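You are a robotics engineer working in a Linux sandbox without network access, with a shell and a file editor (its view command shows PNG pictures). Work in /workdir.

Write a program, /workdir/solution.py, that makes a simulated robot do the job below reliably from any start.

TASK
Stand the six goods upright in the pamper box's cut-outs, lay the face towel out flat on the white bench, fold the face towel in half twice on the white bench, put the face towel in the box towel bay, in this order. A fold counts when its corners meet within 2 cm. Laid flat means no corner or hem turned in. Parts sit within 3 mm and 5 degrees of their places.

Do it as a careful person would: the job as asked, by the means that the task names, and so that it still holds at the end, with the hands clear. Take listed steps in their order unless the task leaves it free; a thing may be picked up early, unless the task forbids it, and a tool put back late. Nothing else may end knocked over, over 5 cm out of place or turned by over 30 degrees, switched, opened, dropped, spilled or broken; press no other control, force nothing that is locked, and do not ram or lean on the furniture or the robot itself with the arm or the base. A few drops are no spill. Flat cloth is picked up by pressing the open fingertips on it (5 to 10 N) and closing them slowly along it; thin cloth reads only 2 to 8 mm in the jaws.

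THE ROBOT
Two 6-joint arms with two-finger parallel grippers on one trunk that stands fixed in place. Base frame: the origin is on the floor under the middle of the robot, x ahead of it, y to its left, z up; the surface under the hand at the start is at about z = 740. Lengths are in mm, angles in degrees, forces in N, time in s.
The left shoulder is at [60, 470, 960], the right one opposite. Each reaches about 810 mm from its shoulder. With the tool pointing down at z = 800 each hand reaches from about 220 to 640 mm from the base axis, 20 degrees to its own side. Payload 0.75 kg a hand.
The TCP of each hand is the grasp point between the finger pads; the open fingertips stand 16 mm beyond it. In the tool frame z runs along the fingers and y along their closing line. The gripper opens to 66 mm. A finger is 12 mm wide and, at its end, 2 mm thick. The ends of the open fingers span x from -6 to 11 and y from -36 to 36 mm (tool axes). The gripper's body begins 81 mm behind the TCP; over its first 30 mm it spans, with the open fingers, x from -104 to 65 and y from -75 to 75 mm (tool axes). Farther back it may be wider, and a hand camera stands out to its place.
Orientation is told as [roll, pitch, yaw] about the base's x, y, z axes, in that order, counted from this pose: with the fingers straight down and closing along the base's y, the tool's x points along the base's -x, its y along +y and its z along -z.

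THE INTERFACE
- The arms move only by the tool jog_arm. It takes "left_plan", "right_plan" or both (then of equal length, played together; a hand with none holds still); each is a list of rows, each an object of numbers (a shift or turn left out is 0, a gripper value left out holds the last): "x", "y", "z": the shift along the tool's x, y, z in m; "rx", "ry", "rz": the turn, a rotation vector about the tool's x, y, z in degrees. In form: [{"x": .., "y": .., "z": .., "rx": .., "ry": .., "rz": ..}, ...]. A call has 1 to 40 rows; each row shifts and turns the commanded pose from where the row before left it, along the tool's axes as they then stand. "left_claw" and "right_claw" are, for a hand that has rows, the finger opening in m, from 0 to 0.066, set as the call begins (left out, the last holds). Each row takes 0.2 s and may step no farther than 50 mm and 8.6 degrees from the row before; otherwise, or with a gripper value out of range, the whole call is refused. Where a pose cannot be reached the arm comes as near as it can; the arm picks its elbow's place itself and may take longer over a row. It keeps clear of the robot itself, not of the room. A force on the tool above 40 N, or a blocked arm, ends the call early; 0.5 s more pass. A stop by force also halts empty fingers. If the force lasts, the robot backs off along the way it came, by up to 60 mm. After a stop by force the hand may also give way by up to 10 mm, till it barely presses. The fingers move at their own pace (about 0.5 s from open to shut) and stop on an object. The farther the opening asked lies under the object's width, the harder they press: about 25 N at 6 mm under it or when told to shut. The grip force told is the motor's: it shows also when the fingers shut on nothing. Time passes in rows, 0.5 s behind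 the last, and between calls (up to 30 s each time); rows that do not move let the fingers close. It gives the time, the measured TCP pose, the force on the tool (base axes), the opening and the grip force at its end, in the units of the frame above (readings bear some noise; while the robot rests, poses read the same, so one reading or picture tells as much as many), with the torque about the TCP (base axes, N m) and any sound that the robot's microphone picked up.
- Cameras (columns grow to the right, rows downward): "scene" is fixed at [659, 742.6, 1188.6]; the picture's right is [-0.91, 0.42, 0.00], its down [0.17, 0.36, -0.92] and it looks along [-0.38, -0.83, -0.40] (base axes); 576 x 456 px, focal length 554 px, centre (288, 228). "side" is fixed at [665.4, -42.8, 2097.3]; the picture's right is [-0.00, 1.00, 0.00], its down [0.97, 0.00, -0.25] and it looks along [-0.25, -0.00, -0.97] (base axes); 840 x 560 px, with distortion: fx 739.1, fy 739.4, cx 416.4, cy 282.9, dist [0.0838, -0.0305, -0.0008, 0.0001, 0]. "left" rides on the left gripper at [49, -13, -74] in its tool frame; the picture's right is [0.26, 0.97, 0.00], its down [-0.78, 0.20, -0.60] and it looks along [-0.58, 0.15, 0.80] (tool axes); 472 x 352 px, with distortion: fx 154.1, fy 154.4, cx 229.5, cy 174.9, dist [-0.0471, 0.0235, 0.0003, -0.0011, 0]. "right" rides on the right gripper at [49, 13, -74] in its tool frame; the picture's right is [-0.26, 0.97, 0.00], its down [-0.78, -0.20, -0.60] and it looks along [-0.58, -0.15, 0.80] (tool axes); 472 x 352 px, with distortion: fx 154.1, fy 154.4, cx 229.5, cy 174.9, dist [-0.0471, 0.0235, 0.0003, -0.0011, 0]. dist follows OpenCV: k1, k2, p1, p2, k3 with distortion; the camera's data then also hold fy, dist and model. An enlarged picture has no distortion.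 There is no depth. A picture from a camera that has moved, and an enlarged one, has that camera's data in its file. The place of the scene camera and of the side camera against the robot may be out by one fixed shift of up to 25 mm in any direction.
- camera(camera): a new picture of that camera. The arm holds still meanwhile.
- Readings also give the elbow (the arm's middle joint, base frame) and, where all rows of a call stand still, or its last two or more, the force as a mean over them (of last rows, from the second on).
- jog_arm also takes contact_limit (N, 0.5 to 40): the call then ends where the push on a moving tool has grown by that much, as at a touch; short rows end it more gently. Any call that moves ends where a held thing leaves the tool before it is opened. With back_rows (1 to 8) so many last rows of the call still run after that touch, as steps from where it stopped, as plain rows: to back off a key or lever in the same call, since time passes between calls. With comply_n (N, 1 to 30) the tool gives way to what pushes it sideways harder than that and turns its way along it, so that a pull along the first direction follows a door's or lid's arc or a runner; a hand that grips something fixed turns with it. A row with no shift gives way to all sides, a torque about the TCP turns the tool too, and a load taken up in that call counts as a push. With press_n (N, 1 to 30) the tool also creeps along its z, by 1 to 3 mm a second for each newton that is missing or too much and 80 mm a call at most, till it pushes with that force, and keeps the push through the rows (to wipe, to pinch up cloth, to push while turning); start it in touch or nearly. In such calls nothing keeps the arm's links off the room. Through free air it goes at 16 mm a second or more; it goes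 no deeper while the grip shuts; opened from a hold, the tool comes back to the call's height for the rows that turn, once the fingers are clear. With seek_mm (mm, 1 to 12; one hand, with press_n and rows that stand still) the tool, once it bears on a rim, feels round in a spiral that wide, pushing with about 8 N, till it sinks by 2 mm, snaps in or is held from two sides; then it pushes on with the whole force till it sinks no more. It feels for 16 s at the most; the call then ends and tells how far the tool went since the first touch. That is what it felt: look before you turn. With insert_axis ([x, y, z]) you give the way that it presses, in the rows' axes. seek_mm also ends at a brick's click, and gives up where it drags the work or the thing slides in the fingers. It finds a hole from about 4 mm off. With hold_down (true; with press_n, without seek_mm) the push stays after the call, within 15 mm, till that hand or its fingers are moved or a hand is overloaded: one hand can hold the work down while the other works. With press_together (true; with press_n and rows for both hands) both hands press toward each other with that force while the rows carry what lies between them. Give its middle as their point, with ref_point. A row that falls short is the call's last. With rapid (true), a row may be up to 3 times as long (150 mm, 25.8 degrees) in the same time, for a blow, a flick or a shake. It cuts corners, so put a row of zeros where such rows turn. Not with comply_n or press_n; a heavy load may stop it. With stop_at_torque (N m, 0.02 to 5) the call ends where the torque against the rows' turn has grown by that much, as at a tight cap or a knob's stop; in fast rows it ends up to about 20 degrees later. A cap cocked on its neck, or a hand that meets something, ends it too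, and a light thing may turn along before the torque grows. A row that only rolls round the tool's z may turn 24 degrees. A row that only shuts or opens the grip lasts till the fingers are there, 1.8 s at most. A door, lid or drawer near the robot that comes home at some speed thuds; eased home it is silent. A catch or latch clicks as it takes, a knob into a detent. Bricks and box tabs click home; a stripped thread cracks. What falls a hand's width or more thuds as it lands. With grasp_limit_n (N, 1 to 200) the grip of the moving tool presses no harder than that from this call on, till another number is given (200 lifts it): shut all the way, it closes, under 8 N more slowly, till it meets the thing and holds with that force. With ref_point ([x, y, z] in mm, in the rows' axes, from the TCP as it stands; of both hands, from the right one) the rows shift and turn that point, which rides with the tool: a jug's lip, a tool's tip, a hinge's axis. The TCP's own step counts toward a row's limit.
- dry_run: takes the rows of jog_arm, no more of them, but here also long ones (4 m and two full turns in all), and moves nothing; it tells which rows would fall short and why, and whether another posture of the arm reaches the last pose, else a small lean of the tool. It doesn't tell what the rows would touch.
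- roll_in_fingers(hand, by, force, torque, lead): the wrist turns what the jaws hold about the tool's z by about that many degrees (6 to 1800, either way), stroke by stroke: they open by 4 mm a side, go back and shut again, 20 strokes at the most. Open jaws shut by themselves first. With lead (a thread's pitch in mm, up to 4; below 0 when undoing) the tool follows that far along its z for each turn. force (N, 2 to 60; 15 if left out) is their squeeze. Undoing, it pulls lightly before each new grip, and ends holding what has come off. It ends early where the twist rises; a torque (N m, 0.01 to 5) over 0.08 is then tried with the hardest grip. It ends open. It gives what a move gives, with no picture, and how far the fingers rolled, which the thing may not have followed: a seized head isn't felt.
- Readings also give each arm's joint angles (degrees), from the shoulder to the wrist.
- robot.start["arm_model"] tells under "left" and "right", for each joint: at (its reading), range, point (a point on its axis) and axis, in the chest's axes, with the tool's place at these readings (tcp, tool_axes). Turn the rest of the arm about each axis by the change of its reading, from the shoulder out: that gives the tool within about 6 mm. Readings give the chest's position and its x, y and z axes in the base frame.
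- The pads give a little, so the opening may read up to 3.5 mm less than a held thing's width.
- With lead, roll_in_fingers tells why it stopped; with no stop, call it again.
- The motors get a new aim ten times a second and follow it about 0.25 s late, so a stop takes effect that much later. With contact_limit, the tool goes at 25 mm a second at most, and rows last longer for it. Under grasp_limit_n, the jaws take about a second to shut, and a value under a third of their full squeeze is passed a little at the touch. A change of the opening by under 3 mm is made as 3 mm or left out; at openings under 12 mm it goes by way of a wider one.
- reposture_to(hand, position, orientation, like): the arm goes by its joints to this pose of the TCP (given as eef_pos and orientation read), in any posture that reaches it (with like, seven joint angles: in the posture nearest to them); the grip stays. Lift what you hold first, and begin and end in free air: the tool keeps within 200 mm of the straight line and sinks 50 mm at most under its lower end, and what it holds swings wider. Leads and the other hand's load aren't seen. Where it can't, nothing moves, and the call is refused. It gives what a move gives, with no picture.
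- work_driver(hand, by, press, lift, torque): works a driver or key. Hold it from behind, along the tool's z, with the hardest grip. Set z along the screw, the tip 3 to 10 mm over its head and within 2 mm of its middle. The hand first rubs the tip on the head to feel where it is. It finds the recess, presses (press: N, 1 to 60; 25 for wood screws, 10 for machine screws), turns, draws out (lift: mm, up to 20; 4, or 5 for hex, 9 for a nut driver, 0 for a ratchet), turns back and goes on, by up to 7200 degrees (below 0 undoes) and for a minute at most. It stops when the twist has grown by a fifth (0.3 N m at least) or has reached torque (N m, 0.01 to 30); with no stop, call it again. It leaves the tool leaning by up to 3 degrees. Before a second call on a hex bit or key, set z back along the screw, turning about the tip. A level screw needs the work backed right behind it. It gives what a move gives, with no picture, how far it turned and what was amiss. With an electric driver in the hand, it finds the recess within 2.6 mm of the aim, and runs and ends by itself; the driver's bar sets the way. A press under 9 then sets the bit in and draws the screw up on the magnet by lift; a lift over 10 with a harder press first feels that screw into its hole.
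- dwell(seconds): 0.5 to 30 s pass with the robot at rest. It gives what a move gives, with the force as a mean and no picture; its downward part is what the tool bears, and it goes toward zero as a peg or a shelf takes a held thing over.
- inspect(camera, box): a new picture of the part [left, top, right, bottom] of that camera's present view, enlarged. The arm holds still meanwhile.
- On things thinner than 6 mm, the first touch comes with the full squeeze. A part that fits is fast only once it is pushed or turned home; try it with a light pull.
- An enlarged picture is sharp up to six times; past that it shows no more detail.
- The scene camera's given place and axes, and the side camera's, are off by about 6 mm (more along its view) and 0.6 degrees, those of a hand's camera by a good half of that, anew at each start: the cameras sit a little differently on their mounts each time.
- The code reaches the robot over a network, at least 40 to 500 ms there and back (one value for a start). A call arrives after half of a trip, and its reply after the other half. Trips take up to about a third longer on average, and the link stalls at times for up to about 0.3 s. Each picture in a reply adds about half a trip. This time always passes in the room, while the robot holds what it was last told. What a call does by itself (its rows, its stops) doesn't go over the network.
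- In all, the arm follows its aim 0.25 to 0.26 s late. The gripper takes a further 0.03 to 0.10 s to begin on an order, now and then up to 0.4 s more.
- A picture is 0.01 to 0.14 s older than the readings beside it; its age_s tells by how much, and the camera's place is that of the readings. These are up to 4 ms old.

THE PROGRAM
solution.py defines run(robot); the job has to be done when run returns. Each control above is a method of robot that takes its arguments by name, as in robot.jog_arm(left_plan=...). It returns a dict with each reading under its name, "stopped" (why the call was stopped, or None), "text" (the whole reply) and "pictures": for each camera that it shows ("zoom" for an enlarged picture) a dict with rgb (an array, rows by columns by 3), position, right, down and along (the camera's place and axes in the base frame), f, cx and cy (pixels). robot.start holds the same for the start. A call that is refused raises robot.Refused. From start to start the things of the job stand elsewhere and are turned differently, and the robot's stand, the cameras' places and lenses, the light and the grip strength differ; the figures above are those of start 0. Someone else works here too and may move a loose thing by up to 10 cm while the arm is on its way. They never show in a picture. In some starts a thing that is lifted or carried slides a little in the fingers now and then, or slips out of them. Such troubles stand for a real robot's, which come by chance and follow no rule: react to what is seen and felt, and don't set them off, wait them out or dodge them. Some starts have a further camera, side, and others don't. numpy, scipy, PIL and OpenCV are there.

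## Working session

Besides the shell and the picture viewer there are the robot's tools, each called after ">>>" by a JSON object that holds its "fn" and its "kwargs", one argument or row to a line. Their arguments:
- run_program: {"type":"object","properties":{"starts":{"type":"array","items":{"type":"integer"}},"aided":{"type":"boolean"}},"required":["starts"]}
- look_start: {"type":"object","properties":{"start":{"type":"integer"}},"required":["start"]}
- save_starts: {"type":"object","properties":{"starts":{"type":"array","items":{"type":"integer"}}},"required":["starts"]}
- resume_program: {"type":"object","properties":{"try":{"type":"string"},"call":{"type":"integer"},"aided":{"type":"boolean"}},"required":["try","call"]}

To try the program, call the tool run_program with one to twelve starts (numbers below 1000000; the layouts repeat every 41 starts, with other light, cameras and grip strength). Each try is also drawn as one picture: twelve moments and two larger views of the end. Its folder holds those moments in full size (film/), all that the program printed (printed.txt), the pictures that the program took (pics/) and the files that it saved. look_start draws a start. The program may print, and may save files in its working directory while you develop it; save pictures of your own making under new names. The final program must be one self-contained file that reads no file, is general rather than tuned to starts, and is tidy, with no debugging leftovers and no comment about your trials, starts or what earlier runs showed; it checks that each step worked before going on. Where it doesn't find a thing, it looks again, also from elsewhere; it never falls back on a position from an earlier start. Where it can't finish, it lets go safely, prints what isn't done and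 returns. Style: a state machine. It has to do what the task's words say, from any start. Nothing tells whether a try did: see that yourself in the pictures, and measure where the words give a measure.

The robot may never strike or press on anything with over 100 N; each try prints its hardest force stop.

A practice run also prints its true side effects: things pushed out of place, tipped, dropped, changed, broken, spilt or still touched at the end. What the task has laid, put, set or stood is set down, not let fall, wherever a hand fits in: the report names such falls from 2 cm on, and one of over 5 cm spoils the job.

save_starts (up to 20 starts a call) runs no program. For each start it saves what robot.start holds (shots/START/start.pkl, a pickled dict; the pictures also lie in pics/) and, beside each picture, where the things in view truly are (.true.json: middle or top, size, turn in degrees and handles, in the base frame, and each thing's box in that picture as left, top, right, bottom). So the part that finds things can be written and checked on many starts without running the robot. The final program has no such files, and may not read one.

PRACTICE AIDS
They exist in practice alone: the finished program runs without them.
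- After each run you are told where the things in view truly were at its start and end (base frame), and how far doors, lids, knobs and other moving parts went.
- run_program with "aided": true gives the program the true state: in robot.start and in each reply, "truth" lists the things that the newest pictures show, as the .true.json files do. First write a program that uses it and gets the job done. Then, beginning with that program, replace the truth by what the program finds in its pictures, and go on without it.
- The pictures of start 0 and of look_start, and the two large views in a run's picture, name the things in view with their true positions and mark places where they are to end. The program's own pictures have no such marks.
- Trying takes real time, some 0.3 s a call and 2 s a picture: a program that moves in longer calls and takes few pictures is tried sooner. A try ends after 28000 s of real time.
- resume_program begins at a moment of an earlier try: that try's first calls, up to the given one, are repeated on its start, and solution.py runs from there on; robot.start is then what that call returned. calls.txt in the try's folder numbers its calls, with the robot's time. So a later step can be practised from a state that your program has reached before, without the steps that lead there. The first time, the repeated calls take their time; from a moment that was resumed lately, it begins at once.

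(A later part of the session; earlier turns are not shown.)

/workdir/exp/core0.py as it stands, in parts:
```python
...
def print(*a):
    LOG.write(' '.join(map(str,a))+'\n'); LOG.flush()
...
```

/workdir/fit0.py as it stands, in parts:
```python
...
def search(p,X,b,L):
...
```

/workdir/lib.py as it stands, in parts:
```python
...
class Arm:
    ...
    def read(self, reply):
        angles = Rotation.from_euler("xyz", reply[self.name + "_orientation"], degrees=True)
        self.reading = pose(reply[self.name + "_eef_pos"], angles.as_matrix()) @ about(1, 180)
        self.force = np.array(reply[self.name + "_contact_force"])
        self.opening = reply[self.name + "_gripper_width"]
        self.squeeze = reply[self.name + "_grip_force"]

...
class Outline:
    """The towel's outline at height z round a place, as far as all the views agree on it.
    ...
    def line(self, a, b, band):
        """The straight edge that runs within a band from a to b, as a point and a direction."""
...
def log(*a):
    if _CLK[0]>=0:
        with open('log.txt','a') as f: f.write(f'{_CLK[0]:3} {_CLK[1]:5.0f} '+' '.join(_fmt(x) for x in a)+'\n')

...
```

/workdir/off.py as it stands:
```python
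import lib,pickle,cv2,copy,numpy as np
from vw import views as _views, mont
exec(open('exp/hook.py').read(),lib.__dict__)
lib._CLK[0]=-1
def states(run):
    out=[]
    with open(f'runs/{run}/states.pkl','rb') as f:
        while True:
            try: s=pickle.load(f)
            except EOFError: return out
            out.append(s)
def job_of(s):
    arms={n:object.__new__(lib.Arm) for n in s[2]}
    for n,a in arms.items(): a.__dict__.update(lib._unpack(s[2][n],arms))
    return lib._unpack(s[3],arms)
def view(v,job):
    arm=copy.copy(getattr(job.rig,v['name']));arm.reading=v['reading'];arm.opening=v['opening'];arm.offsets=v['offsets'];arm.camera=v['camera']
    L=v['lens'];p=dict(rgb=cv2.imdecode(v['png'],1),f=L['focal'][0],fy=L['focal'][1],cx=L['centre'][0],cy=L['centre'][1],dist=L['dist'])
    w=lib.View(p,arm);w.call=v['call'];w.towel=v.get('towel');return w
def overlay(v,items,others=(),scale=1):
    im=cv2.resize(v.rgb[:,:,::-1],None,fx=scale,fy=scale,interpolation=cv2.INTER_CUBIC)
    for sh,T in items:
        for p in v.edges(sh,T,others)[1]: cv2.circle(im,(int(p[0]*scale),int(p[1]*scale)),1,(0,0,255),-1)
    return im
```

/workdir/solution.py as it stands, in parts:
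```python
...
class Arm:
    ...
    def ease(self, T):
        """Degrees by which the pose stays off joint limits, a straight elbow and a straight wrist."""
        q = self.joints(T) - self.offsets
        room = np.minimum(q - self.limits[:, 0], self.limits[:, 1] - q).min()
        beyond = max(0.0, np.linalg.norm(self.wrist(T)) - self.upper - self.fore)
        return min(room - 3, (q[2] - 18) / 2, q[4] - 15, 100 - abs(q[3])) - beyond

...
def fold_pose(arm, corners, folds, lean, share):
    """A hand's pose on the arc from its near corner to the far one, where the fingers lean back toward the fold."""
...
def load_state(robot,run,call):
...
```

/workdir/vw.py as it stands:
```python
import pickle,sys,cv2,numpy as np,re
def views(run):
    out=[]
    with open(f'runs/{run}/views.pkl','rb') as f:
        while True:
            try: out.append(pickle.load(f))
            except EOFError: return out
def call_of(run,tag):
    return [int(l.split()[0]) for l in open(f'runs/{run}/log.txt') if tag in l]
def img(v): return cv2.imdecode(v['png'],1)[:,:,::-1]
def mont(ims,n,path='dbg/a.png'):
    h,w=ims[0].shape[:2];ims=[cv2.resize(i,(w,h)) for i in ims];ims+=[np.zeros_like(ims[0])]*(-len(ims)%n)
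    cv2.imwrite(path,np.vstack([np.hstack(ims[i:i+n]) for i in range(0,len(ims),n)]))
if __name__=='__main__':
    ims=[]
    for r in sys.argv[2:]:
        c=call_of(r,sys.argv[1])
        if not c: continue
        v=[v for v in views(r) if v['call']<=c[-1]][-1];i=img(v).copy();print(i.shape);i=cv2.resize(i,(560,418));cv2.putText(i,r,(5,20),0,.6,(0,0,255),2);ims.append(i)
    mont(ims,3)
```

```bash
cd /workdir && python3 - <<'P'
import glob,re,ast,numpy as np
def corners(l):
    m=re.search(r'T (\[\[.*\]\])',l);return np.array(ast.literal_eval(m[1].replace(' ',',')),float)
for d in sorted(glob.glob('runs/092*')+glob.glob('runs/086*')):
    L=open(d+'/log.txt').read().splitlines();st=''
    out=''
    for l in L:
        w=l.split()
        if w[2]=='shape' and '| T' in l: C=corners(l)
        if w[2]=='==': st=w[3]
        if st in('stow','inspect_bay'):
            if w[2]=='corner': cor=np.array(list(map(float,re.findall(r'\[([^\[\]]*)\]',l)[0].split())))
            if w[2]=='before':
                out=d[5:8]+d[14:]+' '+w[0]
                o=np.argsort(C[:,2]);u=np.array([-1,1])/2**.5;v=np.array([-1,-1])/2**.5
                out+=' in '+str(((C[o,:2]-cor[:2])@u).round().astype(int))+' lat '+str(((C[o,:2]-cor[:2])@v).round().astype(int))
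            if w[2]=='down': out+=' F'+l[l.rfind("'[")+1:].strip().rstrip("')]")+'] z'
            if w[2]=='jaws' and len(w)>5: out+=' '+w[3].strip('[]')+'/'+w[6].strip(']')[:4]
            if w[2]=='verdict': print(out,'->',w[3][:3],' '.join(w[4:6])[:12]);
P
echo; for r in 41:409 41:775 44:447 46:303 46:481 50:344 50:603; do s=${r%:*}; c=${r#*:}; echo "--$r"; awk -v c=$c '$1>=c-4 && $1<=c+1' runs/092_start$s/log.txt | cut -c1-170|grep -v STOPPED; done; grep -ho "white bench top \[[0-9.]*" -r runs/*/printed.txt 2>/dev/null | head -1; ls shots | wc -l
```

```text
0861 427 in [ 6  6  1 18] lat [ 4  0  7 -1] F[-0.3 0.1 7.4] z 35.0/4.0 16.7/4.53 8.7/5.29 8.7/5.39 -> ret SPREAD 13.0
08613 504 in [11  9  0 18] lat [7 3 6 4] F[-1.4 -2.8 10.2] z 43.4/5.3 19.5/4.75 8.7/5.07 8.7/5.07 -> ret SPREAD 19.8
0862 377 in [10  8  5 22] lat [ 1 -4 -2 -5] F[-3.8 -3.0 10.6] z 43.2/6.13 19.2/4.75 9.5/5.64 9.5/5.66 -> ret SPREAD 16.5
0862 646 in [ 7  2  2 19] lat [ -2  -7  -3 -14] F[-3.0 -3.3 11.5] z 42.9/6.18 20.2/9.34 9.0/7.89 9.0/7.98 -> ret SPREAD 14.0
08624 617 in [17 11  3 21] lat [ -1  -3 -10  -9] F[1.1 -0.4 8.5] z 35.0/4.21 16.7/5.24 8.5/5.75 8.5/5.74 -> unf ERR(right,le
0863 459 in [ 7 10 -1 20] lat [-3 -5  0 -7] F[-6.8 -6.0 14.7] z 43.4/5.47 19.2/7.33 8.6/6.82 8.6/6.92 -> ret SPREAD 18.4
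08635 402 in [ 8  6  2 16] lat [-1 -9 -1 -2] F[-2.4 -3.9 10.7] z 42.9/5.59 19.4/4.81 9.1/5.61 9.1/5.61 -> ret SPREAD 17.5
08635 752 in [10 11  1 21] lat [ 0 -7 -7 -5] F[-5.3 -3.9 11.6] z 35.0/4.41 16.0/5.17 8.7/5.31 8.7/5.34 -> ret SPREAD 18.4
08637 451 in [14  7  2 14] lat [  2  -4  -6 -10] F[-1.2 -2.2 12.8] z 42.9/6.61 17.6/5.92 8.6/6.7 8.6/6.7 -> ret SPREAD 17.7
08637 803 in [10  7  3 21] lat [-1  1  2 -2] F[-1.7 -2.6 11.6] z 42.4/6.84 18.6/7.9 8.6/7.97 8.6/7.97 -> ret SPREAD 16.1
0864 397 in [14 11  7 25] lat [7 4 9 5] F[-2.0 -2.5 12.4] z 43.1/5.86 19.9/5.06 8.4/5.46 8.4/5.46 -> ret SPREAD 16.6
0865 470 in [13  8  6 24] lat [ 1 -4  2 -4] F[-4.3 -3.1 11.3] z 35.2/4.27 16.6/4.88 8.2/5.29 8.2/5.29 -> ret SPREAD 13.2
0866 355 in [11  9  6 21] lat [-1 -7  0 -6] F[-2.9 -3.2 12.6] z 43.1/5.54 18.5/4.63 9.2/5.29 9.2/5.3 -> ret SPREAD 13.2
09241 454 in [-1 -2 -2 20] lat [ 6 -1  2 -2] F[-1.0 -0.7 9.1] z 35.0/4.83 16.1/5.52 9.1/6.52 9.1/6.44 -> ret SPREAD 17.0
09241 841 in [21  0 13 11] lat [11  3  9  3] F[-8.4 -7.5 13.4] z 35.3/4.83 16.5/5.37 6.8/6.44 6.8/6.44 -> unf SPREAD 95.0
09242 411 in [ 9  7  0 17] lat [ 1 -4  4  3] F[-3.7 -4.1 9.8] z 35.0/3.73 16.3/4.69 8.2/5.32 8.2/5.42 -> ret SPREAD 13.5
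09242 668 in [ 7  3  1 19] lat [6 3 7 1] F[-2.2 -1.8 11.2] z 35.0/3.71 16.7/4.46 8.7/5.0 8.7/5.0 -> ret SPREAD 16.5
09243 379 in [10  6  5 22] lat [-3 -6  0 -2] F[-7.4 -6.5 12.3] z 35.0/4.34 15.8/4.96 8.1/5.61 8.1/5.61 -> ret SPREAD 17.8
09243 647 in [15 10  5 21] lat [-4 -4 -1 -9] F[-10.7 -8.6 14.8] z 35.3/4.17 16.4/5.09 7.8/5.4 7.8/5.4 -> ret SPREAD 81.3
09244 388 in [ 4 -6 -4 11] lat [ -1  -4   1 -12] F[-5.2 -4.4 11.9] z 33.5/5.1 16.9/5.49 9.0/6.39 9.0/6.4 -> ret SPREAD 14.6
09245 895 in [25 14 10 28] lat [ 5  2  9 -4] F[-3.4 -4.9 15.7] z 33.4/4.29 14.4/5.19 7.8/5.66 7.8/5.68 -> ret SPREAD 17.1
09246 524 in [ 9  3  5 19] lat [4 0 2 0] F[-6.7 -5.2 11.5] z 34.8/4.52 15.6/5.2 8.4/5.67 8.4/5.77 -> ret SPREAD 14.3
09246 803 in [ 8  3  5 22] lat [ 0 -4  3  0] F[-6.6 -5.4 11.8] z 35.2/4.39 16.0/5.11 8.4/5.39 8.4/5.39 -> ret SPREAD 18.1
09248 426 in [ 9  8 -1 16] lat [ 0 -5 -5 -7] F[-6.5 -5.2 12.1] z 35.0/4.65 16.2/5.33 8.6/5.59 8.6/5.69 -> ret SPREAD 13.0
09248 703 in [19 11  0 16] lat [ -3  -1  -2 -11] F[-3.8 -3.2 12.8] z 35.0/4.57 16.2/5.33 7.3/5.79 7.3/5.89 -> unf ERR(right,le
09249 369 in [12  8  5 22] lat [ 3 -3  3 -2] F[-5.0 -4.7 11.9] z 32.9/5.23 14.4/5.63 7.9/6.03 7.9/6.13 -> ret SPREAD 14.0
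09249 698 in [15  6  4 18] lat [  4   0  -1 -15] F[-3.7 -3.0 10.8] z 34.9/4.39 15.8/5.68 7.9/6.19 7.9/6.19 -> ret SPREAD 18.4
09250 390 in [ 6  2 -1 18] lat [ 3  0  2 -9] F[-4.0 -5.0 12.8] z 35.1/5.42 16.4/5.91 8.1/6.5 8.1/6.5 -> ret SPREAD 15.0
09251 394 in [12  8  0 19] lat [ 4  2  4 -2] F[-7.4 -7.1 13.3] z 35.5/5.01 16.9/5.98 8.5/6.6 8.5/6.6 -> unf ERR(right,le
09251 712 in [22 19  1 16] lat [-3 -4  1  2] F[-6.8 -6.5 13.7] z 34.8/5.24 16.3/5.59 7.3/6.24 7.3/6.34 -> unf ERR(right,le

--41:409
405   806 corner right 0 [276.52 -62.11 740.0] [-1.78 -3.02 0.0]
405   806 before 1 ERR(right,left) [4.36 9.85] [-5.89 3.22]
408   811 down ('left', '[-0.76 0.55 0.8]', '[-3.6 7.5 15.5]') ('right', '[-0.65 -1.72 1.11]', '[-4.5 -10.9 16.3]')
408   811 jaws 
409   812 jaws [30.6 34.2] [-20.8 12.04 4.19] [-20.17 -14.99 4.9] 
410   814 jaws [13.7 14.2] [-3.84 -0.57 7.39] [-3.21 -0.48 7.84] 
--41:775
771  1714 corner right 0 [275.12 -61.32 740.0] [-1.35 -1.62 0.0]
771  1714 before 1 ERR(right,left) [-0.56 11.03] [-6.84 4.27]
774  1719 down ('left', '[-2.62 2.41 0.76]', '[-6.3 12.0 18.8]') ('right', '[-0.28 -1.4 1.1]', '[-4.2 -8.7 14.4]')
774  1719 jaws 
775  1720 jaws [31.4 31.2] [-23.38 14.5 4.06] [-20.12 -15.24 4.39] 
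776  1721 jaws [14.2 13.7] [-2.33 -1.54 8.23] [-1.94 1.5 8.36] 
--44:447
446   901 down ('left', '[2.85 -2.19 1.28]', '[-5.0 5.8 11.7]') ('right', '[1.76 1.08 1.46]', '[-4.1 -11.6 7.1]')
446   901 jaws 
447   902 jaws [4.1 7.4] [0.19 -5.99 1.89] [1.92 3.06 1.77] 
447   902 pinched [[4.1 20.5] [7.4 5.6]] | T [[407 52 743] [389 180 743] [390 172 757] [444 56 742]] open 0.26 top 785.0
--46:303
302   577 down ('left', '[1.33 -0.98 1.83]', '[-8.6 14.6 7.9]') ('right', '[0.93 1.8 1.51]', '[-0.6 -0.9 5.8]')
302   577 jaws 
303   578 jaws [5.4 13.2] [1.54 0.77 1.51] [1.44 1.54 1.41] 
303   578 pinched [[5.4 7.9] [13.2 0.1]] | T [[383 -33 743] [469 -105 743] [577 -94 746] [608 136 750]] open 0.31 top 792.0
--46:481
479   990 down ('left', '[-1.56 0.32 0.16]', '[-1.4 5.5 11.9]') ('right', '[-2.99 -1.22 -1.46]', '[-4.9 -7.3 11.5]')
479   990 jaws 
480   991 jaws [33.2 30.4] [-22.33 11.29 3.53] [-11.75 -7.52 3.22] 
481   992 jaws [27.4 11.0] [-17.61 8.21 3.12] [-10.39 -6.44 3.08] 
482   993 jaws [4.0 6.0] [-1.97 -3.31 6.18] [2.25 3.72 6.87] 
--50:344
340   660 corner right 0 [271.79 -61.8 740.0] [-3.67 3.57 0.0]
340   660 before 1 ERR(right,left) [4.17 10.61] [-1.56 4.19]
343   666 down ('left', '[-0.47 1.15 0.08]', '[-1.7 4.0 7.7]') ('right', '[-2.16 -2.06 0.89]', '[-6.1 -10.4 17.0]')
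343   666 jaws 
344   667 jaws [29.9 30.9] [-15.15 5.58 3.74] [-19.19 -15.01 4.22] 
345   668 jaws [13.8 14.0] [-6.55 1.1 6.47] [-3.08 -2.71 8.86] 
--50:603
599  1276 corner right 0 [275.68 -59.64 740.0] [-2.6 -2.03 0.0]
599  1276 before 1 ERR(right,left) [7.23 10.85] [1.17 7.98]
602  1280 down ('left', '[-1.93 2.79 -0.48]', '[-6.2 12.0 16.9]') ('right', '[-0.46 -0.4 0.93]', '[-1.9 -6.4 15.3]')
602  1280 jaws 
603  1281 jaws [30.2 30.9] [-18.58 12.07 3.28] [-20.96 -13.9 4.32] 
604  1283 jaws [14.3 13.8] [-7.3 3.19 6.99] [-1.83 0.15 8.66] 
70
```

```bash
cd /workdir && grep -h variant runs/086*/log.txt | cut -c10-200 | sort | uniq -c | sort -rn | head; grep -h variant runs/08[345]*/log.txt | cut -c10-200 | sort | uniq -c | sort -rn | head; python3 - <<'P'
import glob,json,collections
c=collections.Counter()
for d in glob.glob('shots/*'):
    for f in glob.glob(d+'/pics/*scene*.true.json')+glob.glob(d+'/*scene*.true.json'):
        t=json.load(open(f));t=t if isinstance(t,list) else t.get('things',t)
        for x in t:
            if 'bench' in x['name'] and int(d[6:])<41: c[x['top'][0]]+=1; print(d[6:],x['top'][0],end='; ') if x['top'][0]>600 else 0
        break
print(c)
P
grep -n "front" src/70_goods.py src/40_find.py src/60_plan.py
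```

```text
      6  variant 2 {'in3': 46, 'wide': (50, 47, 54), 'A': 102, 'end3': 68}
      5  variant 3 {'A': 68}
      5  variant 1 {'A': 86}
      5  variant 0 {'A': 108}
40 640.0; Counter({540.0: 26, 490.0: 7, 590.0: 7, 640.0: 1})
src/70_goods.py:83:        self.front = min(front_edge([views[arm][0] for arm in rig.arms]), footprint(self.box)[:, 0].min())
src/70_goods.py:84:        log("front", self.front)
src/70_goods.py:156:            steady = holes[:, 0].min() > self.front + 10 and footprint(end)[:, 0].min() > max(200, self.front - 70)
src/70_goods.py:215:            ends = [T for T in ends if footprint(T)[:, 0].min() > max(200, self.front - 70) and slide_is_free(self.box, T, self.loose)]
src/70_goods.py:432:        places = [upright([x, -410, BENCH], yaw_of(self.box)) for x in np.arange(max(self.front + 140, 380), 600, 25)]
src/40_find.py:104:def front_edge(views):
src/40_find.py:105:    """The x beyond which the bench is plain: that of its front edge, or of a shadow along it."""
```

```bash
cd /workdir && ls runs/086_start1/ | head -20; grep -h "^PAR=" runs/086_start1/*.py 2>/dev/null| cut -c1-400; python3 - <<'P'
import sys
sys.argv=['x']
exec(open('/workdir/solution.py').read())
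job,_=load_state(None,'092_start81',370)
print(job.corners)
for folds,w in ((0,297),(1,148)):
  for near in (262,275,290,300,308,316):
    for mid in (0,20):
        C=np.array([[near,mid-w/2,740],[near+300,mid-w/2,740],[near+300,mid+w/2,740],[near,mid+w/2,740]])
        print(folds,near,mid,[(lean,[round(min(arm.ease(fold_pose(arm,C,folds,lean,s)) for s in (0,.5,1))) for arm in job.rig.arms]) for lean in (32,24,16,8,0,-8)])
P
```

```text
calls.txt
film
film.png
log.txt
pics
printed.txt
replies.txt
s01_laid.jpg
s02_over.jpg
s03_fold1.jpg
s04_over.jpg
s05_fold2.jpg
s06_stowed.jpg
s07_laid.jpg
s08_laid.jpg
s09_laid.jpg
s10_laid.jpg
solution.py
states.pkl
views.pkl
PAR=dict(looks=30,troubles=10,A=108,lead=0.65,fold=[dict(left=(9,23,7,19),right=(9,25,24,19)),dict(left=(22,25,15,30),right=(27,26,18,30))],lean0=(0,13),wide=(50,47,66),sweep=(0,1,1),steps=(0.65,0.3,0,0),open1=34,in3=58,z3=2,lean3=20,end3=60,rise3=14,open3=28)
[[317.45826029  89.77835939 740.        ]
 [312.85403242 -58.9896099  740.        ]
 [620.58166388 -49.27090498 740.        ]
 [615.40016197  96.1514713  740.        ]]
0 262 0 [(32, [5, 4]), (24, [10, 9]), (16, [15, 14]), (8, [18, 17]), (0, [21, 19]), (-8, [17, 18])]
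0 262 20 [(32, [7, 1]), (24, [12, 7]), (16, [16, 11]), (8, [20, 15]), (0, [21, 17]), (-8, [15, 19])]
0 275 0 [(32, [1, 0]), (24, [8, 6]), (16, [12, 11]), (8, [16, 15]), (0, [19, 17]), (-8, [18, 19])]
0 275 20 [(32, [3, -3]), (24, [9, 4]), (16, [14, 9]), (8, [18, 12]), (0, [20, 15]), (-8, [17, 17])]
0 290 0 [(32, [-4, -6]), (24, [4, 2]), (16, [9, 8]), (8, [13, 12]), (0, [16, 15]), (-8, [18, 17])]
0 290 20 [(32, [-1, -15]), (24, [6, -1]), (16, [11, 5]), (8, [15, 9]), (0, [18, 12]), (-8, [19, 14])]
0 300 0 [(32, [-11, -17]), (24, [0, -1]), (16, [7, 5]), (8, [11, 10]), (0, [14, 13]), (-8, [17, 15])]
0 300 20 [(32, [-6, -24]), (24, [3, -6]), (16, [9, 2]), (8, [13, 7]), (0, [16, 10]), (-8, [19, 13])]
0 308 0 [(32, [-21, -24]), (24, [-3, -5]), (16, [4, 3]), (8, [9, 8]), (0, [13, 11]), (-8, [15, 14])]
0 308 20 [(32, [-15, -32]), (24, [0, -15]), (16, [7, -1]), (8, [11, 5]), (0, [15, 9]), (-8, [17, 11])]
0 316 0 [(32, [-29, -32]), (24, [-8, -14]), (16, [2, 0]), (8, [7, 6]), (0, [11, 10]), (-8, [14, 12])]
0 316 20 [(32, [-22, -39]), (24, [-3, -22]), (16, [5, -4]), (8, [10, 3]), (0, [13, 7]), (-8, [16, 9])]
1 262 0 [(32, [4, 4]), (24, [8, 9]), (16, [8, 9]), (8, [8, 9]), (0, [8, 9]), (-8, [7, 2])]
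1 262 20 [(32, [6, 1]), (24, [6, 6]), (16, [6, 10]), (8, [6, 11]), (0, [6, 11]), (-8, [6, -1])]
1 275 0 [(32, [1, 0]), (24, [6, 6]), (16, [9, 10]), (8, [9, 10]), (0, [9, 10]), (-8, [9, 4])]
1 275 20 [(32, [3, -3]), (24, [8, 3]), (16, [8, 7]), (8, [8, 11]), (0, [8, 12]), (-8, [8, 1])]
1 290 0 [(32, [-5, -5]), (24, [2, 2]), (16, [7, 7]), (8, [11, 11]), (0, [11, 12]), (-8, [11, 6])]
1 290 20 [(32, [-1, -13]), (24, [5, -2]), (16, [9, 4]), (8, [9, 8]), (0, [9, 10]), (-8, [9, 3])]
1 300 0 [(32, [-12, -13]), (24, [-1, -1]), (16, [5, 4]), (8, [9, 8]), (0, [12, 11]), (-8, [12, 7])]
1 300 20 [(32, [-5, -24]), (24, [2, -6]), (16, [8, 1]), (8, [10, 5]), (0, [10, 8]), (-8, [10, 4])]
1 308 0 [(32, [-21, -22]), (24, [-4, -5]), (16, [3, 2]), (8, [7, 7]), (0, [10, 10]), (-8, [12, 8])]
1 308 20 [(32, [-10, -31]), (24, [0, -15]), (16, [6, -2]), (8, [10, 3]), (0, [11, 7]), (-8, [11, 5])]
1 316 0 [(32, [-28, -29]), (24, [-10, -10]), (16, [0, 0]), (8, [5, 5]), (0, [8, 8]), (-8, [10, 8])]
1 316 20 [(32, [-20, -38]), (24, [-3, -22]), (16, [4, -6]), (8, [8, 1]), (0, [11, 5]), (-8, [12, 6])]
```

```bash
cd /workdir && cat src/30_view.py | sed -n 1,75p; grep -n "def views_of" -A32 src/70_goods.py; sed -n 1,25p tipdata.py
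```

```text
# ------------------------------------------------------------------ pictures


def sample(image, pixels):
    """The image at pixel positions, counted from its corner."""
    flat = (np.reshape(pixels, (-1, 2)) - 0.5).astype(np.float32)
    rows = -(-len(flat) // 1000)
    table = np.resize(flat, (rows, 1000, 2))
    values = cv2.remap(image, table, None, cv2.INTER_LINEAR, borderMode=cv2.BORDER_REPLICATE)
    return values.reshape(rows * 1000, -1)[:len(flat)].reshape(np.shape(pixels)[:-1] + image.shape[2:])


class View:
    """One picture of a hand camera."""

    def __init__(self, picture, arm):
        self.arm, self.reading, self.opening = arm, arm.reading, arm.opening
        self.rgb = np.asarray(picture["rgb"])
        self.lens = Lens(picture)
        self.smooth = cv2.GaussianBlur(self.rgb.astype(np.float32), (0, 0), 0.6)
        white = cv2.GaussianBlur(cv2.dilate(self.smooth.max(2), np.ones((25, 25))), (0, 0), 10) + 20
        red, green, blue = cv2.split(self.smooth / white[..., None])
        self.tones = cv2.merge([(red + green + blue) / 3, 1.5 * (red - green), 1.5 * (blue - green)])
        self.locate()

    def locate(self):
        self.hand = self.arm.truly(self.reading)
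        self.eye = self.hand @ self.arm.camera

    def project(self, points):
        return self.lens.project((np.asarray(points, float) - self.eye[:3, 3]) @ self.eye[:3, :3])

    def ground(self, pixels, z):
        rays = self.lens.rays(pixels) @ self.eye[:3, :3].T
        return self.eye[:3, 3] + rays * (z - self.eye[2, 3]) / np.minimum(rays[:, 2:], -0.02)

    def inside(self, pixels, border=2):
        return ((pixels > border) & (pixels < self.lens.size - border)).all(-1)

    def unhidden(self, points, others=(), margin=1.5):
        """Which points are in the picture and behind neither the fingers nor the other (shape, pose)s."""
        free = self.inside(self.project(points))
        for shape, T in [(fingers(self.opening), self.hand), *others]:
            back = inverse(T)
            free[free] = ~hidden(apply(back, points[free]), apply(back, self.eye[:3, 3]), shape.solids, margin)
        return free

    @cached_property
    def colours(self):
        """Logarithmic brightness, redness and blueness of each pixel against the bench's white."""
        grid = np.stack(np.meshgrid(*[np.linspace(3, n - 3, 40) for n in self.lens.size]), -1).reshape(-1, 2)
        spots = self.ground(grid, BENCH)
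        on_bench = (abs(spots[:, 0] - 560) < 280) & (abs(spots[:, 1]) < 600)
        logs = np.log(self.smooth + 8)
        red, green, blue = cv2.split(logs)
        colours = cv2.merge([logs.max(2), red - green, blue - green])
        found = sample(colours, grid[on_bench] if on_bench.sum() > 50 else grid)
        found = found[(found[:, 0] > np.percentile(found[:, 0], 90) - 0.5) & (abs(found[:, 1] - 0.03) < 0.25)]
        return colours - (np.median(found, 0) if len(found) else np.float32([5.2, 0, 0]))

    @cached_property
    def teal(self):
        """Positive where a pixel has the towel's colour."""
        _, red, blue = cv2.split(self.colours)
        strong = cv2.blur(((red < -0.27) & (abs(blue) < 0.13)).astype(np.float32), (31, 31)) > 0.02
        return np.where(strong, np.minimum(-0.14 - red, 0.13 - abs(blue - 0.02)), -0.1).astype(np.float32)

    def edges(self, shape, T, others=()):
        """The shape's edge points that should show: own points, pixels, normals in the picture, light."""
        points, along, light = shape.seen_from(apply(inverse(T), self.eye[:3, 3]))
        world = apply(T, points)
        pixels = self.project(world)
        keep = self.inside(pixels) if others is None else self.unhidden(world, others)
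        normals = unit(self.project(apply(T, points + 0.1 * along)) - pixels)[:, ::-1] * [1, -1]
34:    def views_of(self, points, count, height, arms=None):
35-        """Look at the points from so many places, with one hand after the other."""
36-        plans, views = vantages(arms or self.rig.arms, points, count, height), []
37-        for arm in sorted(self.rig.arms, key=lambda arm: arm.side * arm.goal[1, 3]):
38-            for T in sorted((T for chosen, T in plans if chosen is arm), key=lambda T: arm.joints(T)[5]):
39-                self.rest(*[other for other in self.rig.arms if other is not arm])
40-                self.rig.travel({arm: T}, HIGH - 40, 40, {arm: 66})
41-                views.append(self.rig.look(arm, points))
42-        return views
43-
44-    def calibrate(self):
45-        """Find the cameras on their mounts and the joints' offsets, by looking at the fingers and the box."""
46-        rig = self.rig
47-        rig.resync(*rig.arms)
48-        rig.travel({arm: tool([330, 360 * arm.side, 1030], 0) for arm in rig.arms}, HIGH, claws=dict.fromkeys(rig.arms, 66))
49-        views = {arm: [rig.look(arm)] for arm in rig.arms}
50-        guess = None
51-        for x, y, facing in ((350, -250, 50), (420, -150, 10), (300, -100, 30), (480, -250, 60)):
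52-            rig.travel({rig.right: tool([x, y, 1030], facing, 15)}, HIGH)
53-            view = rig.look(rig.right)
54-            views[rig.right].append(view)
55-            sighted = (sight_box(view, T, 3.5) for T in box_guesses(views[rig.right]))
56-            guess = next((upright(at_height(T[:3, 3], BENCH), yaw_of(T)) for T in sighted if T is not None), None)
57-            if guess is not None:
58-                break
59-        if guess is None:
60-            raise Trouble("the box is not to be seen")
61-        sightings = []
62-        for arm in (rig.right, rig.left):
63-            spot = apply(guess, [0, 45, 0])
64-            for height, aside, tilt in ((1000, 0, 0), (930, 50, 10), (900, 0, 35), (930, -50, 10), (1060, -20, 30), (960, 25, 20)):
65-                rig.travel({arm: self.view_of(arm, spot, height, aside * -arm.side, tilt)}, HIGH)
66-                views[arm].append(rig.look(arm))
import off,lib,glob,pickle,re,sys,numpy as np
from vw import views
from multiprocessing import Pool
def one(d):
    r=d[5:];out=[]
    try: S=off.states(r);V=views(r)
    except Exception as e: return out
    L=open(d+'/log.txt').read().splitlines()
    for s in S:
        if s[1]!='choose_tips': continue
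        j=off.job_of(s);t=[l for l in L if l.split()[2]=='towel' and int(l.split()[0])<=s[0]][-1];n=int(t.split()[-1])
        vs=[v for v in V if v['call']<=s[0]][-n:];W=[off.view(v,j) for v in vs]
        try: tips=lib.find_tips(W,j.outline.middle)
        except Exception: continue
        prev=[x[1] for x in S if x[0]<s[0] and x[1] not in('inspect_towel','recover')][-1]
        out.append(dict(run=r,call=s[0],prev=prev,outline=j.outline,tips=tips,truth=vs[-1]['towel'],front=j.front,calls=[v['call'] for v in vs]))
    return out
import multiprocessing as mp
D=sum(map(one,sorted(sum([glob.glob(f'runs/{a}*') for a in sys.argv[1:]],[]))),[])
pickle.dump(D,open('dbg/tips.pkl','wb'));print(len(D))
```

```bash
cd /workdir && cat > flatm.py <<'P'
import off,lib,glob,pickle,re,sys,numpy as np
from vw import views
np.set_printoptions(linewidth=200,suppress=True)
for d in sorted(sum([glob.glob(f'runs/{a}*') for a in sys.argv[1:]],[])):
    r=d[5:];S=off.states(r);V=views(r);L=open(d+'/log.txt').read().splitlines();n0=0
    for s in S:
        if s[1]!='bring_flat': continue
        n0+=1
        if n0>3: break
        j=off.job_of(s);t=[l for l in L if l.split()[2]=='towel' and int(l.split()[0])<=s[0]][-1];n=int(t.split()[-1])
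        vs=[v for v in V if v['call']<=s[0]][-n:];W=[off.view(v,j) for v in vs]
        C=np.array(vs[-1]['towel']['own_corners']);C=C[[np.linalg.norm(C[:,:2]-c[:2],axis=1).argmin() for c in j.corners]]
        ts=np.linalg.norm((C-np.roll(C,-1,0))[:,:2],axis=1)
        out=f"{r[9:]} {s[0]} open {vs[-1]['towel']['lies_open']} true {ts.round().astype(int)} seen {(j.sides-ts).round().astype(int)} A {j.outline.area/297**2:.2f} |"
        for w in W:
            o=lib.Outline([w],j.outline.middle,280);e=[]
            for a,b in zip(C,np.roll(C,-1,0)):
                try:
                    p,u=o.line(.85*a+.15*b,.15*a+.85*b,25);e.append(str(int(round(np.cross(u,(a+b)/2-p)[2]))))
                except Exception: e.append('.')
            out+=' '+w.arm.name[0]+'('+' '.join(e)+')'
        print(out)
P
python3 - 092 < flatm.py
```

```text
41 284 open 0.94 true [279 293 293 298] seen [  6  -9  -5 -17] A 0.91 | r(-14 0 -2 5) r(-13 -2 0 7) r(-22 -5 3 .) l(-19 -2 -1 7) r(-12 . 0 6) r(-21 -5 3 12)
41 310 open 1.0 true [291 298 298 298] seen [-7 -1  0 -1] A 0.98 | r(-3 -3 5 4) l(-2 3 4 -1) l(0 . 2 1) l(. -3 2 2)
41 335 open 1.0 true [295 296 298 298] seen [-3 -2  0 -2] A 0.99 | r(-1 -1 1 2) l(-2 2 3 0) l(-1 3 1 0) l(-1 -4 0 2)
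42 237 open 0.96 true [284 284 283 297] seen [ 6  0  1 -3] A 0.94 | r(-6 -2 6 8) r(-6 -1 7 7) l(. -2 7 10) l(-5 -2 6 7) l(-7 -2 7 12) l(-4 . 5 6)
42 267 open 1.0 true [295 292 286 296] seen [ 3  5 -2 -1] A 0.97 | r(-1 -2 4 5) r(-1 -2 5 5) l(. -3 5 5) l(2 -3 4 5) l(-1 -3 5 9) r(1 -3 4 4)
42 293 open 1.0 true [294 292 295 298] seen [ 2  0  3 -6] A 0.98 | r(-4 -1 4 5) l(-5 -2 4 7) l(-2 -2 2 5) l(-3 -2 3 8)
43 236 open 0.99 true [287 291 290 298] seen [ 0  3 -1  0] A 0.96 | r(7 2 -4 -1) l(7 3 -4 0) l(9 . -5 -1) l(9 2 -5 1)
43 260 open 1.0 true [295 290 295 298] seen [ 2  3  2 -2] A 0.99 | l(6 2 -5 2) l(7 . -6 0) l(8 2 -6 4) r(6 2 -5 0)
43 499 open 0.99 true [285 295 296 298] seen [-1 -1  0 -2] A 0.97 | r(0 0 -1 1) r(-2 0 0 .) l(0 0 0 1) l(1 . -1 1)
44 270 open 0.98 true [287 295 297 299] seen [ 0 -3 -6 -4] A 0.97 | r(-5 -10 3 11) l(-4 -12 2 15) l(-5 -8 4 9) l(-3 -9 2 10)
44 625 open 0.89 true [229 289 230 289] seen [36 -4 29  4] A 0.86 | l(-2 -11 4 .) l(-4 -9 5 .) l(-2 -7 4 .) r(-5 -7 7 .)
44 650 open 0.88 true [230 290 229 289] seen [33 -4 31  5] A 0.86 | l(-2 -11 3 .) l(-2 -8 4 .) r(-3 -8 4 .) r(-4 -8 5 .)
45 330 open 0.95 true [289 279 286 293] seen [ -3 -11 -10  -4] A 0.89 | r(6 2 -11 -1) r(6 9 -7 -8) l(0 1 -3 1) l(1 5 -1 -2)
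45 357 open 0.98 true [292 282 290 293] seen [ -2  -5 -15   6] A 0.92 | r(12 2 -9 -4) r(13 11 -4 -14) l(6 2 . -4) l(8 8 1 -6)
45 406 open 0.95 true [274 285 298 293] seen [ -2  -7  -9 -12] A 0.89 | r(5 1 -8 4) r(2 7 -3 -2) r(8 12 -8 -6) r(12 9 -12 .)
46 381 open 0.98 true [293 299 292 287] seen [-3 -2 -4 -5] A 0.95 | r(1 10 -2 -10) l(0 9 -1 -13) l(3 . -3 -9) l(2 6 -2 -10)
46 406 open 0.99 true [298 299 292 293] seen [-7 -7 -5  0] A 0.96 | r(2 7 3 -8) r(7 6 -5 -8) r(2 3 1 -8) l(3 10 0 -11)
46 659 open 0.96 true [292 297 290 283] seen [-2  2 -9  0] A 0.94 | r(5 9 -2 -12) l(3 9 0 -14) l(6 6 -3 -10) l(6 6 -1 -10)
47 289 open 0.98 true [286 290 292 298] seen [-5 -9 -9 -4] A 0.92 | r(4 2 -4 -1) l(3 -5 -4 6) l(7 . -6 -2) l(12 -2 -9 3)
47 315 open 1.0 true [297 292 290 298] seen [ -7  -3 -11  -2] A 0.94 | l(7 -7 -5 4) l(11 0 -8 -3) l(15 -2 -9 -1) r(9 -2 -6 -1)
47 340 open 1.0 true [297 289 294 298] seen [ -8 -12  -6  -7] A 0.93 | r(6 4 -6 -1) r(12 4 -12 0) l(3 -7 -5 7) l(10 -5 . 11)
48 285 open 0.99 true [296 295 292 298] seen [-5 -1 -1 -3] A 0.97 | r(4 -6 -2 6) l(4 -8 -3 8) l(3 -5 -3 5) l(7 -7 -5 6)
48 310 open 1.0 true [297 293 294 299] seen [-5 -6  1 -3] A 0.97 | r(3 -7 -4 11) r(6 -3 -6 10) r(4 . -5 5) l(1 -6 -3 8)
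48 535 open 0.96 true [291 298 290 285] seen [ 2 -2 -9 -8] A 0.93 | r(0 2 -1 -3) l(0 0 -1 -4) l(0 3 -3 -4) l(2 1 -4 -2)
49 252 open 0.99 true [288 290 293 299] seen [-1 -3 -4 -2] A 0.96 | r(4 -2 -3 4) r(8 1 -4 3) l(2 1 0 0) l(5 . -3 0)
49 579 open 0.98 true [296 298 290 288] seen [ 1 -1 -5 -3] A 0.96 | r(4 5 -1 -6) l(3 4 -1 -7) l(5 5 -4 -6) l(7 6 -4 -7)
50 270 open 1.0 true [292 296 298 299] seen [-6 -2 -2 -3] A 0.98 | l(-4 -2 3 4) l(-2 -2 2 3) r(-4 2 5 -1) r(-2 -3 2 2)
50 529 open 0.96 true [291 297 294 287] seen [-8 -2  0  0] A 0.95 | l(-3 5 4 -11) l(-2 . 3 -8) l(-1 6 3 -8) r(-4 12 7 -10)
51 250 open 0.98 true [287 292 292 298] seen [ 2  3  0 -2] A 0.97 | r(-4 0 4 3) r(-3 -1 5 .) l(-1 -1 4 3) l(-2 . 3 3) l(-1 -1 2 6) r(-3 -2 4 3)
51 276 open 1.0 true [294 288 297 299] seen [ 2  1 -1 -4] A 0.98 | r(-3 -2 1 5) l(-2 -1 1 6) l(-3 . 2 4) l(-2 -3 2 6)
51 536 open 0.99 true [293 295 286 298] seen [ 1 -1  2  0] A 0.98 | r(-3 0 2 3) l(0 -1 . 5) l(0 -1 1 4) l(0 . 0 3) l(0 0 0 5) l(0 . 0 3)
81 258 open 0.97 true [291 289 283 297] seen [-1  2  5 -4] A 0.96 | l(2 3 2 .) l(3 3 . 2) l(. 1 0 3) l(-1 1 2 5)
81 284 open 1.0 true [296 286 295 298] seen [-3  1 -1 -2] A 0.97 | l(1 0 2 1) l(1 1 1 4) l(-1 -2 2 4) r(. -3 -2 4)
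```

```bash
cd /workdir && awk '$1>=440 && $1<=720' runs/092_start44/log.txt | grep -E " (pair|hang|lying|laid|TROUBLE|pinched) " | cut -c1-200; cat snaps.py; python3 - 092_start44 laid 300 8 < snaps.py
```

```text
441   888 pair [381.25 192.53 740.0] [304.63 63.38 740.0] [0.78 0.78] 0.45 None None
447   902 pinched [[4.1 20.5] [7.4 5.6]] | T [[407 52 743] [389 180 743] [390 172 757] [444 56 742]] open 0.26 top 785.0
450   910 hang 78 [5.4 122.52 0.43] [2.7 4.8] | T [[667 88 796] [648 87 1057] [649 82 1069] [682 91 804]] open 0.08 top 1080.0
451   916 lying -1 [304.45 85.15 764.08] [303.57 -41.7 768.69]
453   921 TROUBLE a pose is out of reach
469   966 pair [293.84 98.55 740.0] [586.53 69.51 740.0] [1.0 0.78] 0.37 [-26.19 -51.56 0.0] -49.33
495  1030 pair [359.66 108.4 740.0] [550.32 -114.17 740.0] [1.0 0.75] 1.01 None None
501  1053 pinched [[6.2 10.5] [7.8 8.5]] | T [[545 -108 741] [374 108 743] [372 98 752] [554 -115 760]] open 0.43 top 766.0
504  1061 hang 131 [1.47 255.39 0.58] [4.1 3.9] | T [[297 -110 781] [260 175 785] [268 150 1061] [266 -130 1059]] open 0.13 top 1063.0
505  1062 hang 137 [0.6 260.71 -1.93] [4.1 4.1] | T [[290 -115 782] [256 172 782] [265 153 1059] [263 -133 1059]] open 0.12 top 1061.0
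506  1068 lying 1 [568.9 145.32 751.87] [570.8 -106.54 750.16]
511  1073 laid | T [[365 -137 743] [373 161 743] [608 142 747] [590 -152 743]] open 0.89 top 755.0
524  1113 pair [335.83 165.04 740.0] [329.7 -146.04 740.0] [0.52 1.0] 0.95 None None
530  1132 pinched [[9.0 12.9] [0.0 20.1]] | T [[382 -130 743] [359 144 743] [599 146 746] [591 -151 743]] open 0.83 top 760.0
530  1132 TROUBLE the fingers have no hold of the towel
546  1172 pair [590.02 147.43 740.0] [584.53 -146.5 740.0] [1.0 0.74] 1.04 [-79.46 -0.46 0.0] 0.00
570  1220 pair [547.94 135.68 740.0] [507.22 -153.59 740.0] [0.61 1.0] 1.07 None None
576  1239 pinched [[4.1 20.8] [4.5 21.2]] | T [[302 -130 743] [325 163 743] [545 119 759] [513 -153 749]] open 0.79 top 759.0
579  1247 hang 131 [1.67 254.23 0.77] [4.1 3.9] | T [[296 -113 784] [252 175 796] [270 152 1067] [275 -124 1055]] open 0.15 top 1067.0
580  1247 hang 137 [1.84 259.71 1.73] [4.1 4.1] | T [[294 -111 783] [251 177 796] [267 155 1067] [272 -126 1054]] open 0.15 top 1067.0
581  1253 lying 1 [570.77 144.65 751.49] [568.72 -104.04 753.89]
586  1259 laid | T [[369 -138 743] [358 156 743] [599 152 749] [597 -143 743]] open 0.9 top 755.0
601  1316 pair [595.61 160.99 740.0] [594.81 -136.74 740.0] [0.58 0.72] 0.55 [-68.49 -12.12 0.0] 0.00
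699  1524 pair [488.92 153.73 740.0] [506.56 -137.28 740.0] [1.0 0.73] 1.26 None None
705  1546 pinched [[6.0 7.2] [4.3 21.1]] | T [[292 -155 743] [274 139 743] [496 144 752] [512 -135 750]] open 0.78 top 760.0
708  1553 hang 132 [-0.33 257.47 -1.65] [4.1 4.1] | T [[271 -110 785] [249 170 803] [275 161 1056] [277 -122 1057]] open 0.15 top 1059.0
709  1554 hang 138 [-0.5 262.51 -1.09] [4.2 4.1] | T [[280 -107 786] [253 172 803] [273 163 1056] [273 -125 1056]] open 0.13 top 1060.0
710  1560 lying 1 [571.92 143.73 752.71] [570.7 -109.35 754.77]
715  1565 laid | T [[370 -133 743] [367 162 743] [599 156 751] [599 -131 743]] open 0.87 top 755.0
import sys,glob,cv2,numpy as np
# snaps.py RUNPREFIX tag [size] : one snap per run
sz=int(sys.argv[3]) if len(sys.argv)>3 else 400
ims=[]
for d in sorted(glob.glob(f'runs/{sys.argv[1]}*')):
    for tag in sys.argv[2].split(','):
        for f in sorted(glob.glob(f'{d}/s*_{tag}.jpg'))[-int(sys.argv[4]) if len(sys.argv)>4 else -1:]:
            im=cv2.imread(f);k=sz/max(im.shape[1],im.shape[0]*4/3);im=cv2.resize(im,None,fx=k,fy=k,interpolation=cv2.INTER_AREA)
            c=np.zeros((sz*3//4+1,sz+1,3),np.uint8);c[:im.shape[0],:im.shape[1]]=im
            cv2.putText(c,d[5:].replace('_start',' s')+' '+tag,(3,16),0,.55,(0,0,255),2);ims.append(c)
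n=1604//(sz+1)
while len(ims)%n: ims.append(ims[0]*0)
cv2.imwrite('dbg/a.png',np.vstack([np.hstack(ims[i:i+n]) for i in range(0,len(ims),n)]))
```

View /workdir/dbg/a.png

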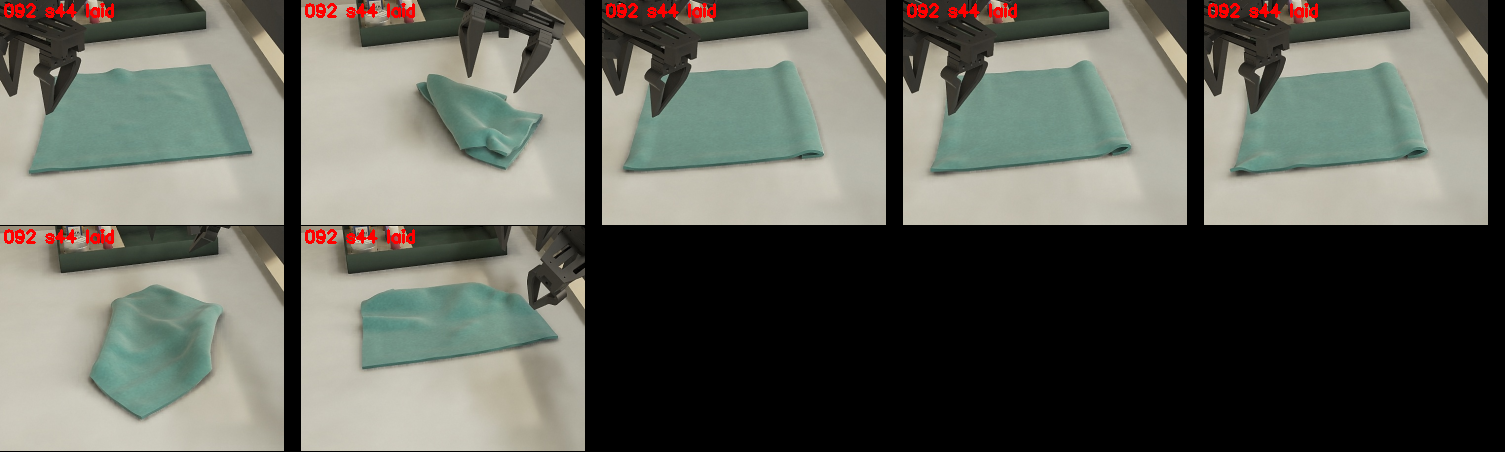

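```bash
cd /workdir && python3 - <<'P'
import glob,re,ast,numpy as np
for d in sorted(glob.glob('runs/092*')+glob.glob('runs/086*')+glob.glob('runs/085*')+glob.glob('runs/084*')):
    try: L=open(d+'/log.txt').read().splitlines()
    except: continue
    st=''
    R={}
    for b in open(d+'/replies.txt').read().split('\n--'):
        m=re.search(r'right_gripper_width: (\S+)',b);g=re.search(r'right_grip_force: (\S+)',b)
        if m: R[int(b.lstrip('-').split()[0])]=m[1]+('/'+g[1] if 0 else '')
    out=''
    for l in L:
        w=l.split()
        if w[2]=='==': st=w[3]
        if st=='fold' and w[2]=='pinched': f=re.findall(r'\[(-?[\d.]+) ',l[:l.index('|')]) if '|' in l else ''
        if st=='fold' and w[2]=='over': f=[R[int(w[0])-k] for k in (0,1,2) if int(w[0])-k in R][:1]
        if st in('stow','inspect_bay'):
            if w[2]=='pinched': c=int(w[0]);out=d[5:8]+' '+d[14:]+f' f2 {f} '+' '.join(R.get(c+k,'-') for k in range(0,4))
            if w[2]=='verdict' and out: print(out,'->',w[3][:3],' '.join(w[4:6])[:12]);out=''
P
```

```text
085 13 f2 ['4.0'] 7.8 7.4 7.1 6.8 -> ret SPREAD 93.5
085 17 f2 ['3.5'] 8.4 7.2 7.0 7.0 -> unf SPREAD 105.1
085 18 f2 ['3.8'] 8.6 8.2 8.0 7.8 -> ret SPREAD 24.0
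085 29 f2 ['3.4'] 7.8 7.2 7.2 7.2 -> unf SPREAD 96.5
085 30 f2 ['3.5'] 8.3 8.0 7.7 7.7 -> ret SPREAD 17.2
085 31 f2 ['3.9'] 9.6 8.8 8.4 8.2 -> ret SPREAD 18.0
085 34 f2 ['3.0'] 8.3 7.8 7.8 7.8 -> ret SPREAD 26.4
085 35 f2 ['3.8'] 8.7 8.4 8.4 8.4 -> ret SPREAD 17.0
086 1 f2 ['4.4'] 8.7 8.4 8.4 8.2 -> ret SPREAD 13.0
086 13 f2 ['4.0'] 8.7 7.4 7.1 6.8 -> ret SPREAD 19.8
086 2 f2 ['4.3'] 9.5 8.8 8.5 8.5 -> ret SPREAD 16.5
086 2 f2 ['3.6'] 9.0 8.5 8.2 8.1 -> ret SPREAD 14.0
086 24 f2 ['3.7'] 8.5 7.1 7.1 7.1 -> unf ERR(right,le
086 3 f2 ['4.1'] 8.6 8.4 8.2 8.2 -> ret SPREAD 18.4
086 35 f2 ['6.1'] 9.1 8.0 8.0 7.6 -> ret SPREAD 17.5
086 35 f2 ['4.2'] 8.7 8.4 8.4 8.0 -> ret SPREAD 18.4
086 37 f2 ['5.4'] 8.6 8.4 8.4 8.1 -> ret SPREAD 17.7
086 37 f2 ['3.8'] 8.6 7.8 7.8 7.8 -> ret SPREAD 16.1
086 4 f2 ['5.5'] 8.4 7.8 7.8 7.6 -> ret SPREAD 16.6
086 5 f2 ['4.0'] 8.2 7.8 7.8 7.6 -> ret SPREAD 13.2
086 6 f2 ['3.9'] 9.2 8.7 8.7 8.4 -> ret SPREAD 13.2
092 41 f2 ['2.5'] 9.1 7.8 7.6 7.4 -> ret SPREAD 17.0
092 41 f2 ['4.2'] 6.8 6.5 6.3 6.3 -> unf SPREAD 95.0
092 42 f2 ['4.1'] 8.2 7.8 7.7 7.5 -> ret SPREAD 13.5
092 42 f2 ['5.4'] 8.7 8.2 8.0 7.8 -> ret SPREAD 16.5
092 43 f2 ['3.7'] 8.1 7.8 7.8 7.8 -> ret SPREAD 17.8
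092 43 f2 ['5.3'] 7.8 7.1 6.5 6.5 -> ret SPREAD 81.3
092 44 f2 ['3.6'] 9.0 8.1 7.8 7.8 -> ret SPREAD 14.6
092 45 f2 ['6.5'] 7.8 7.4 7.2 7.2 -> ret SPREAD 17.1
092 46 f2 ['5.2'] 8.4 8.0 8.0 8.0 -> ret SPREAD 14.3
092 46 f2 ['3.4'] 8.4 7.8 7.8 7.8 -> ret SPREAD 18.1
092 48 f2 ['6.3'] 8.6 7.9 7.9 7.6 -> ret SPREAD 13.0
092 48 f2 ['3.6'] 7.3 6.6 6.6 6.3 -> unf ERR(right,le
092 49 f2 ['5.5'] 7.9 7.6 7.5 7.3 -> ret SPREAD 14.0
092 49 f2 ['3.9'] 7.9 7.3 7.3 7.3 -> ret SPREAD 18.4
092 50 f2 ['5.2'] 8.1 7.5 7.3 7.0 -> ret SPREAD 15.0
092 51 f2 ['4.2'] 8.5 7.3 7.3 7.2 -> unf ERR(right,le
092 51 f2 ['3.8'] 7.3 7.0 7.0 6.7 -> unf ERR(right,le
```

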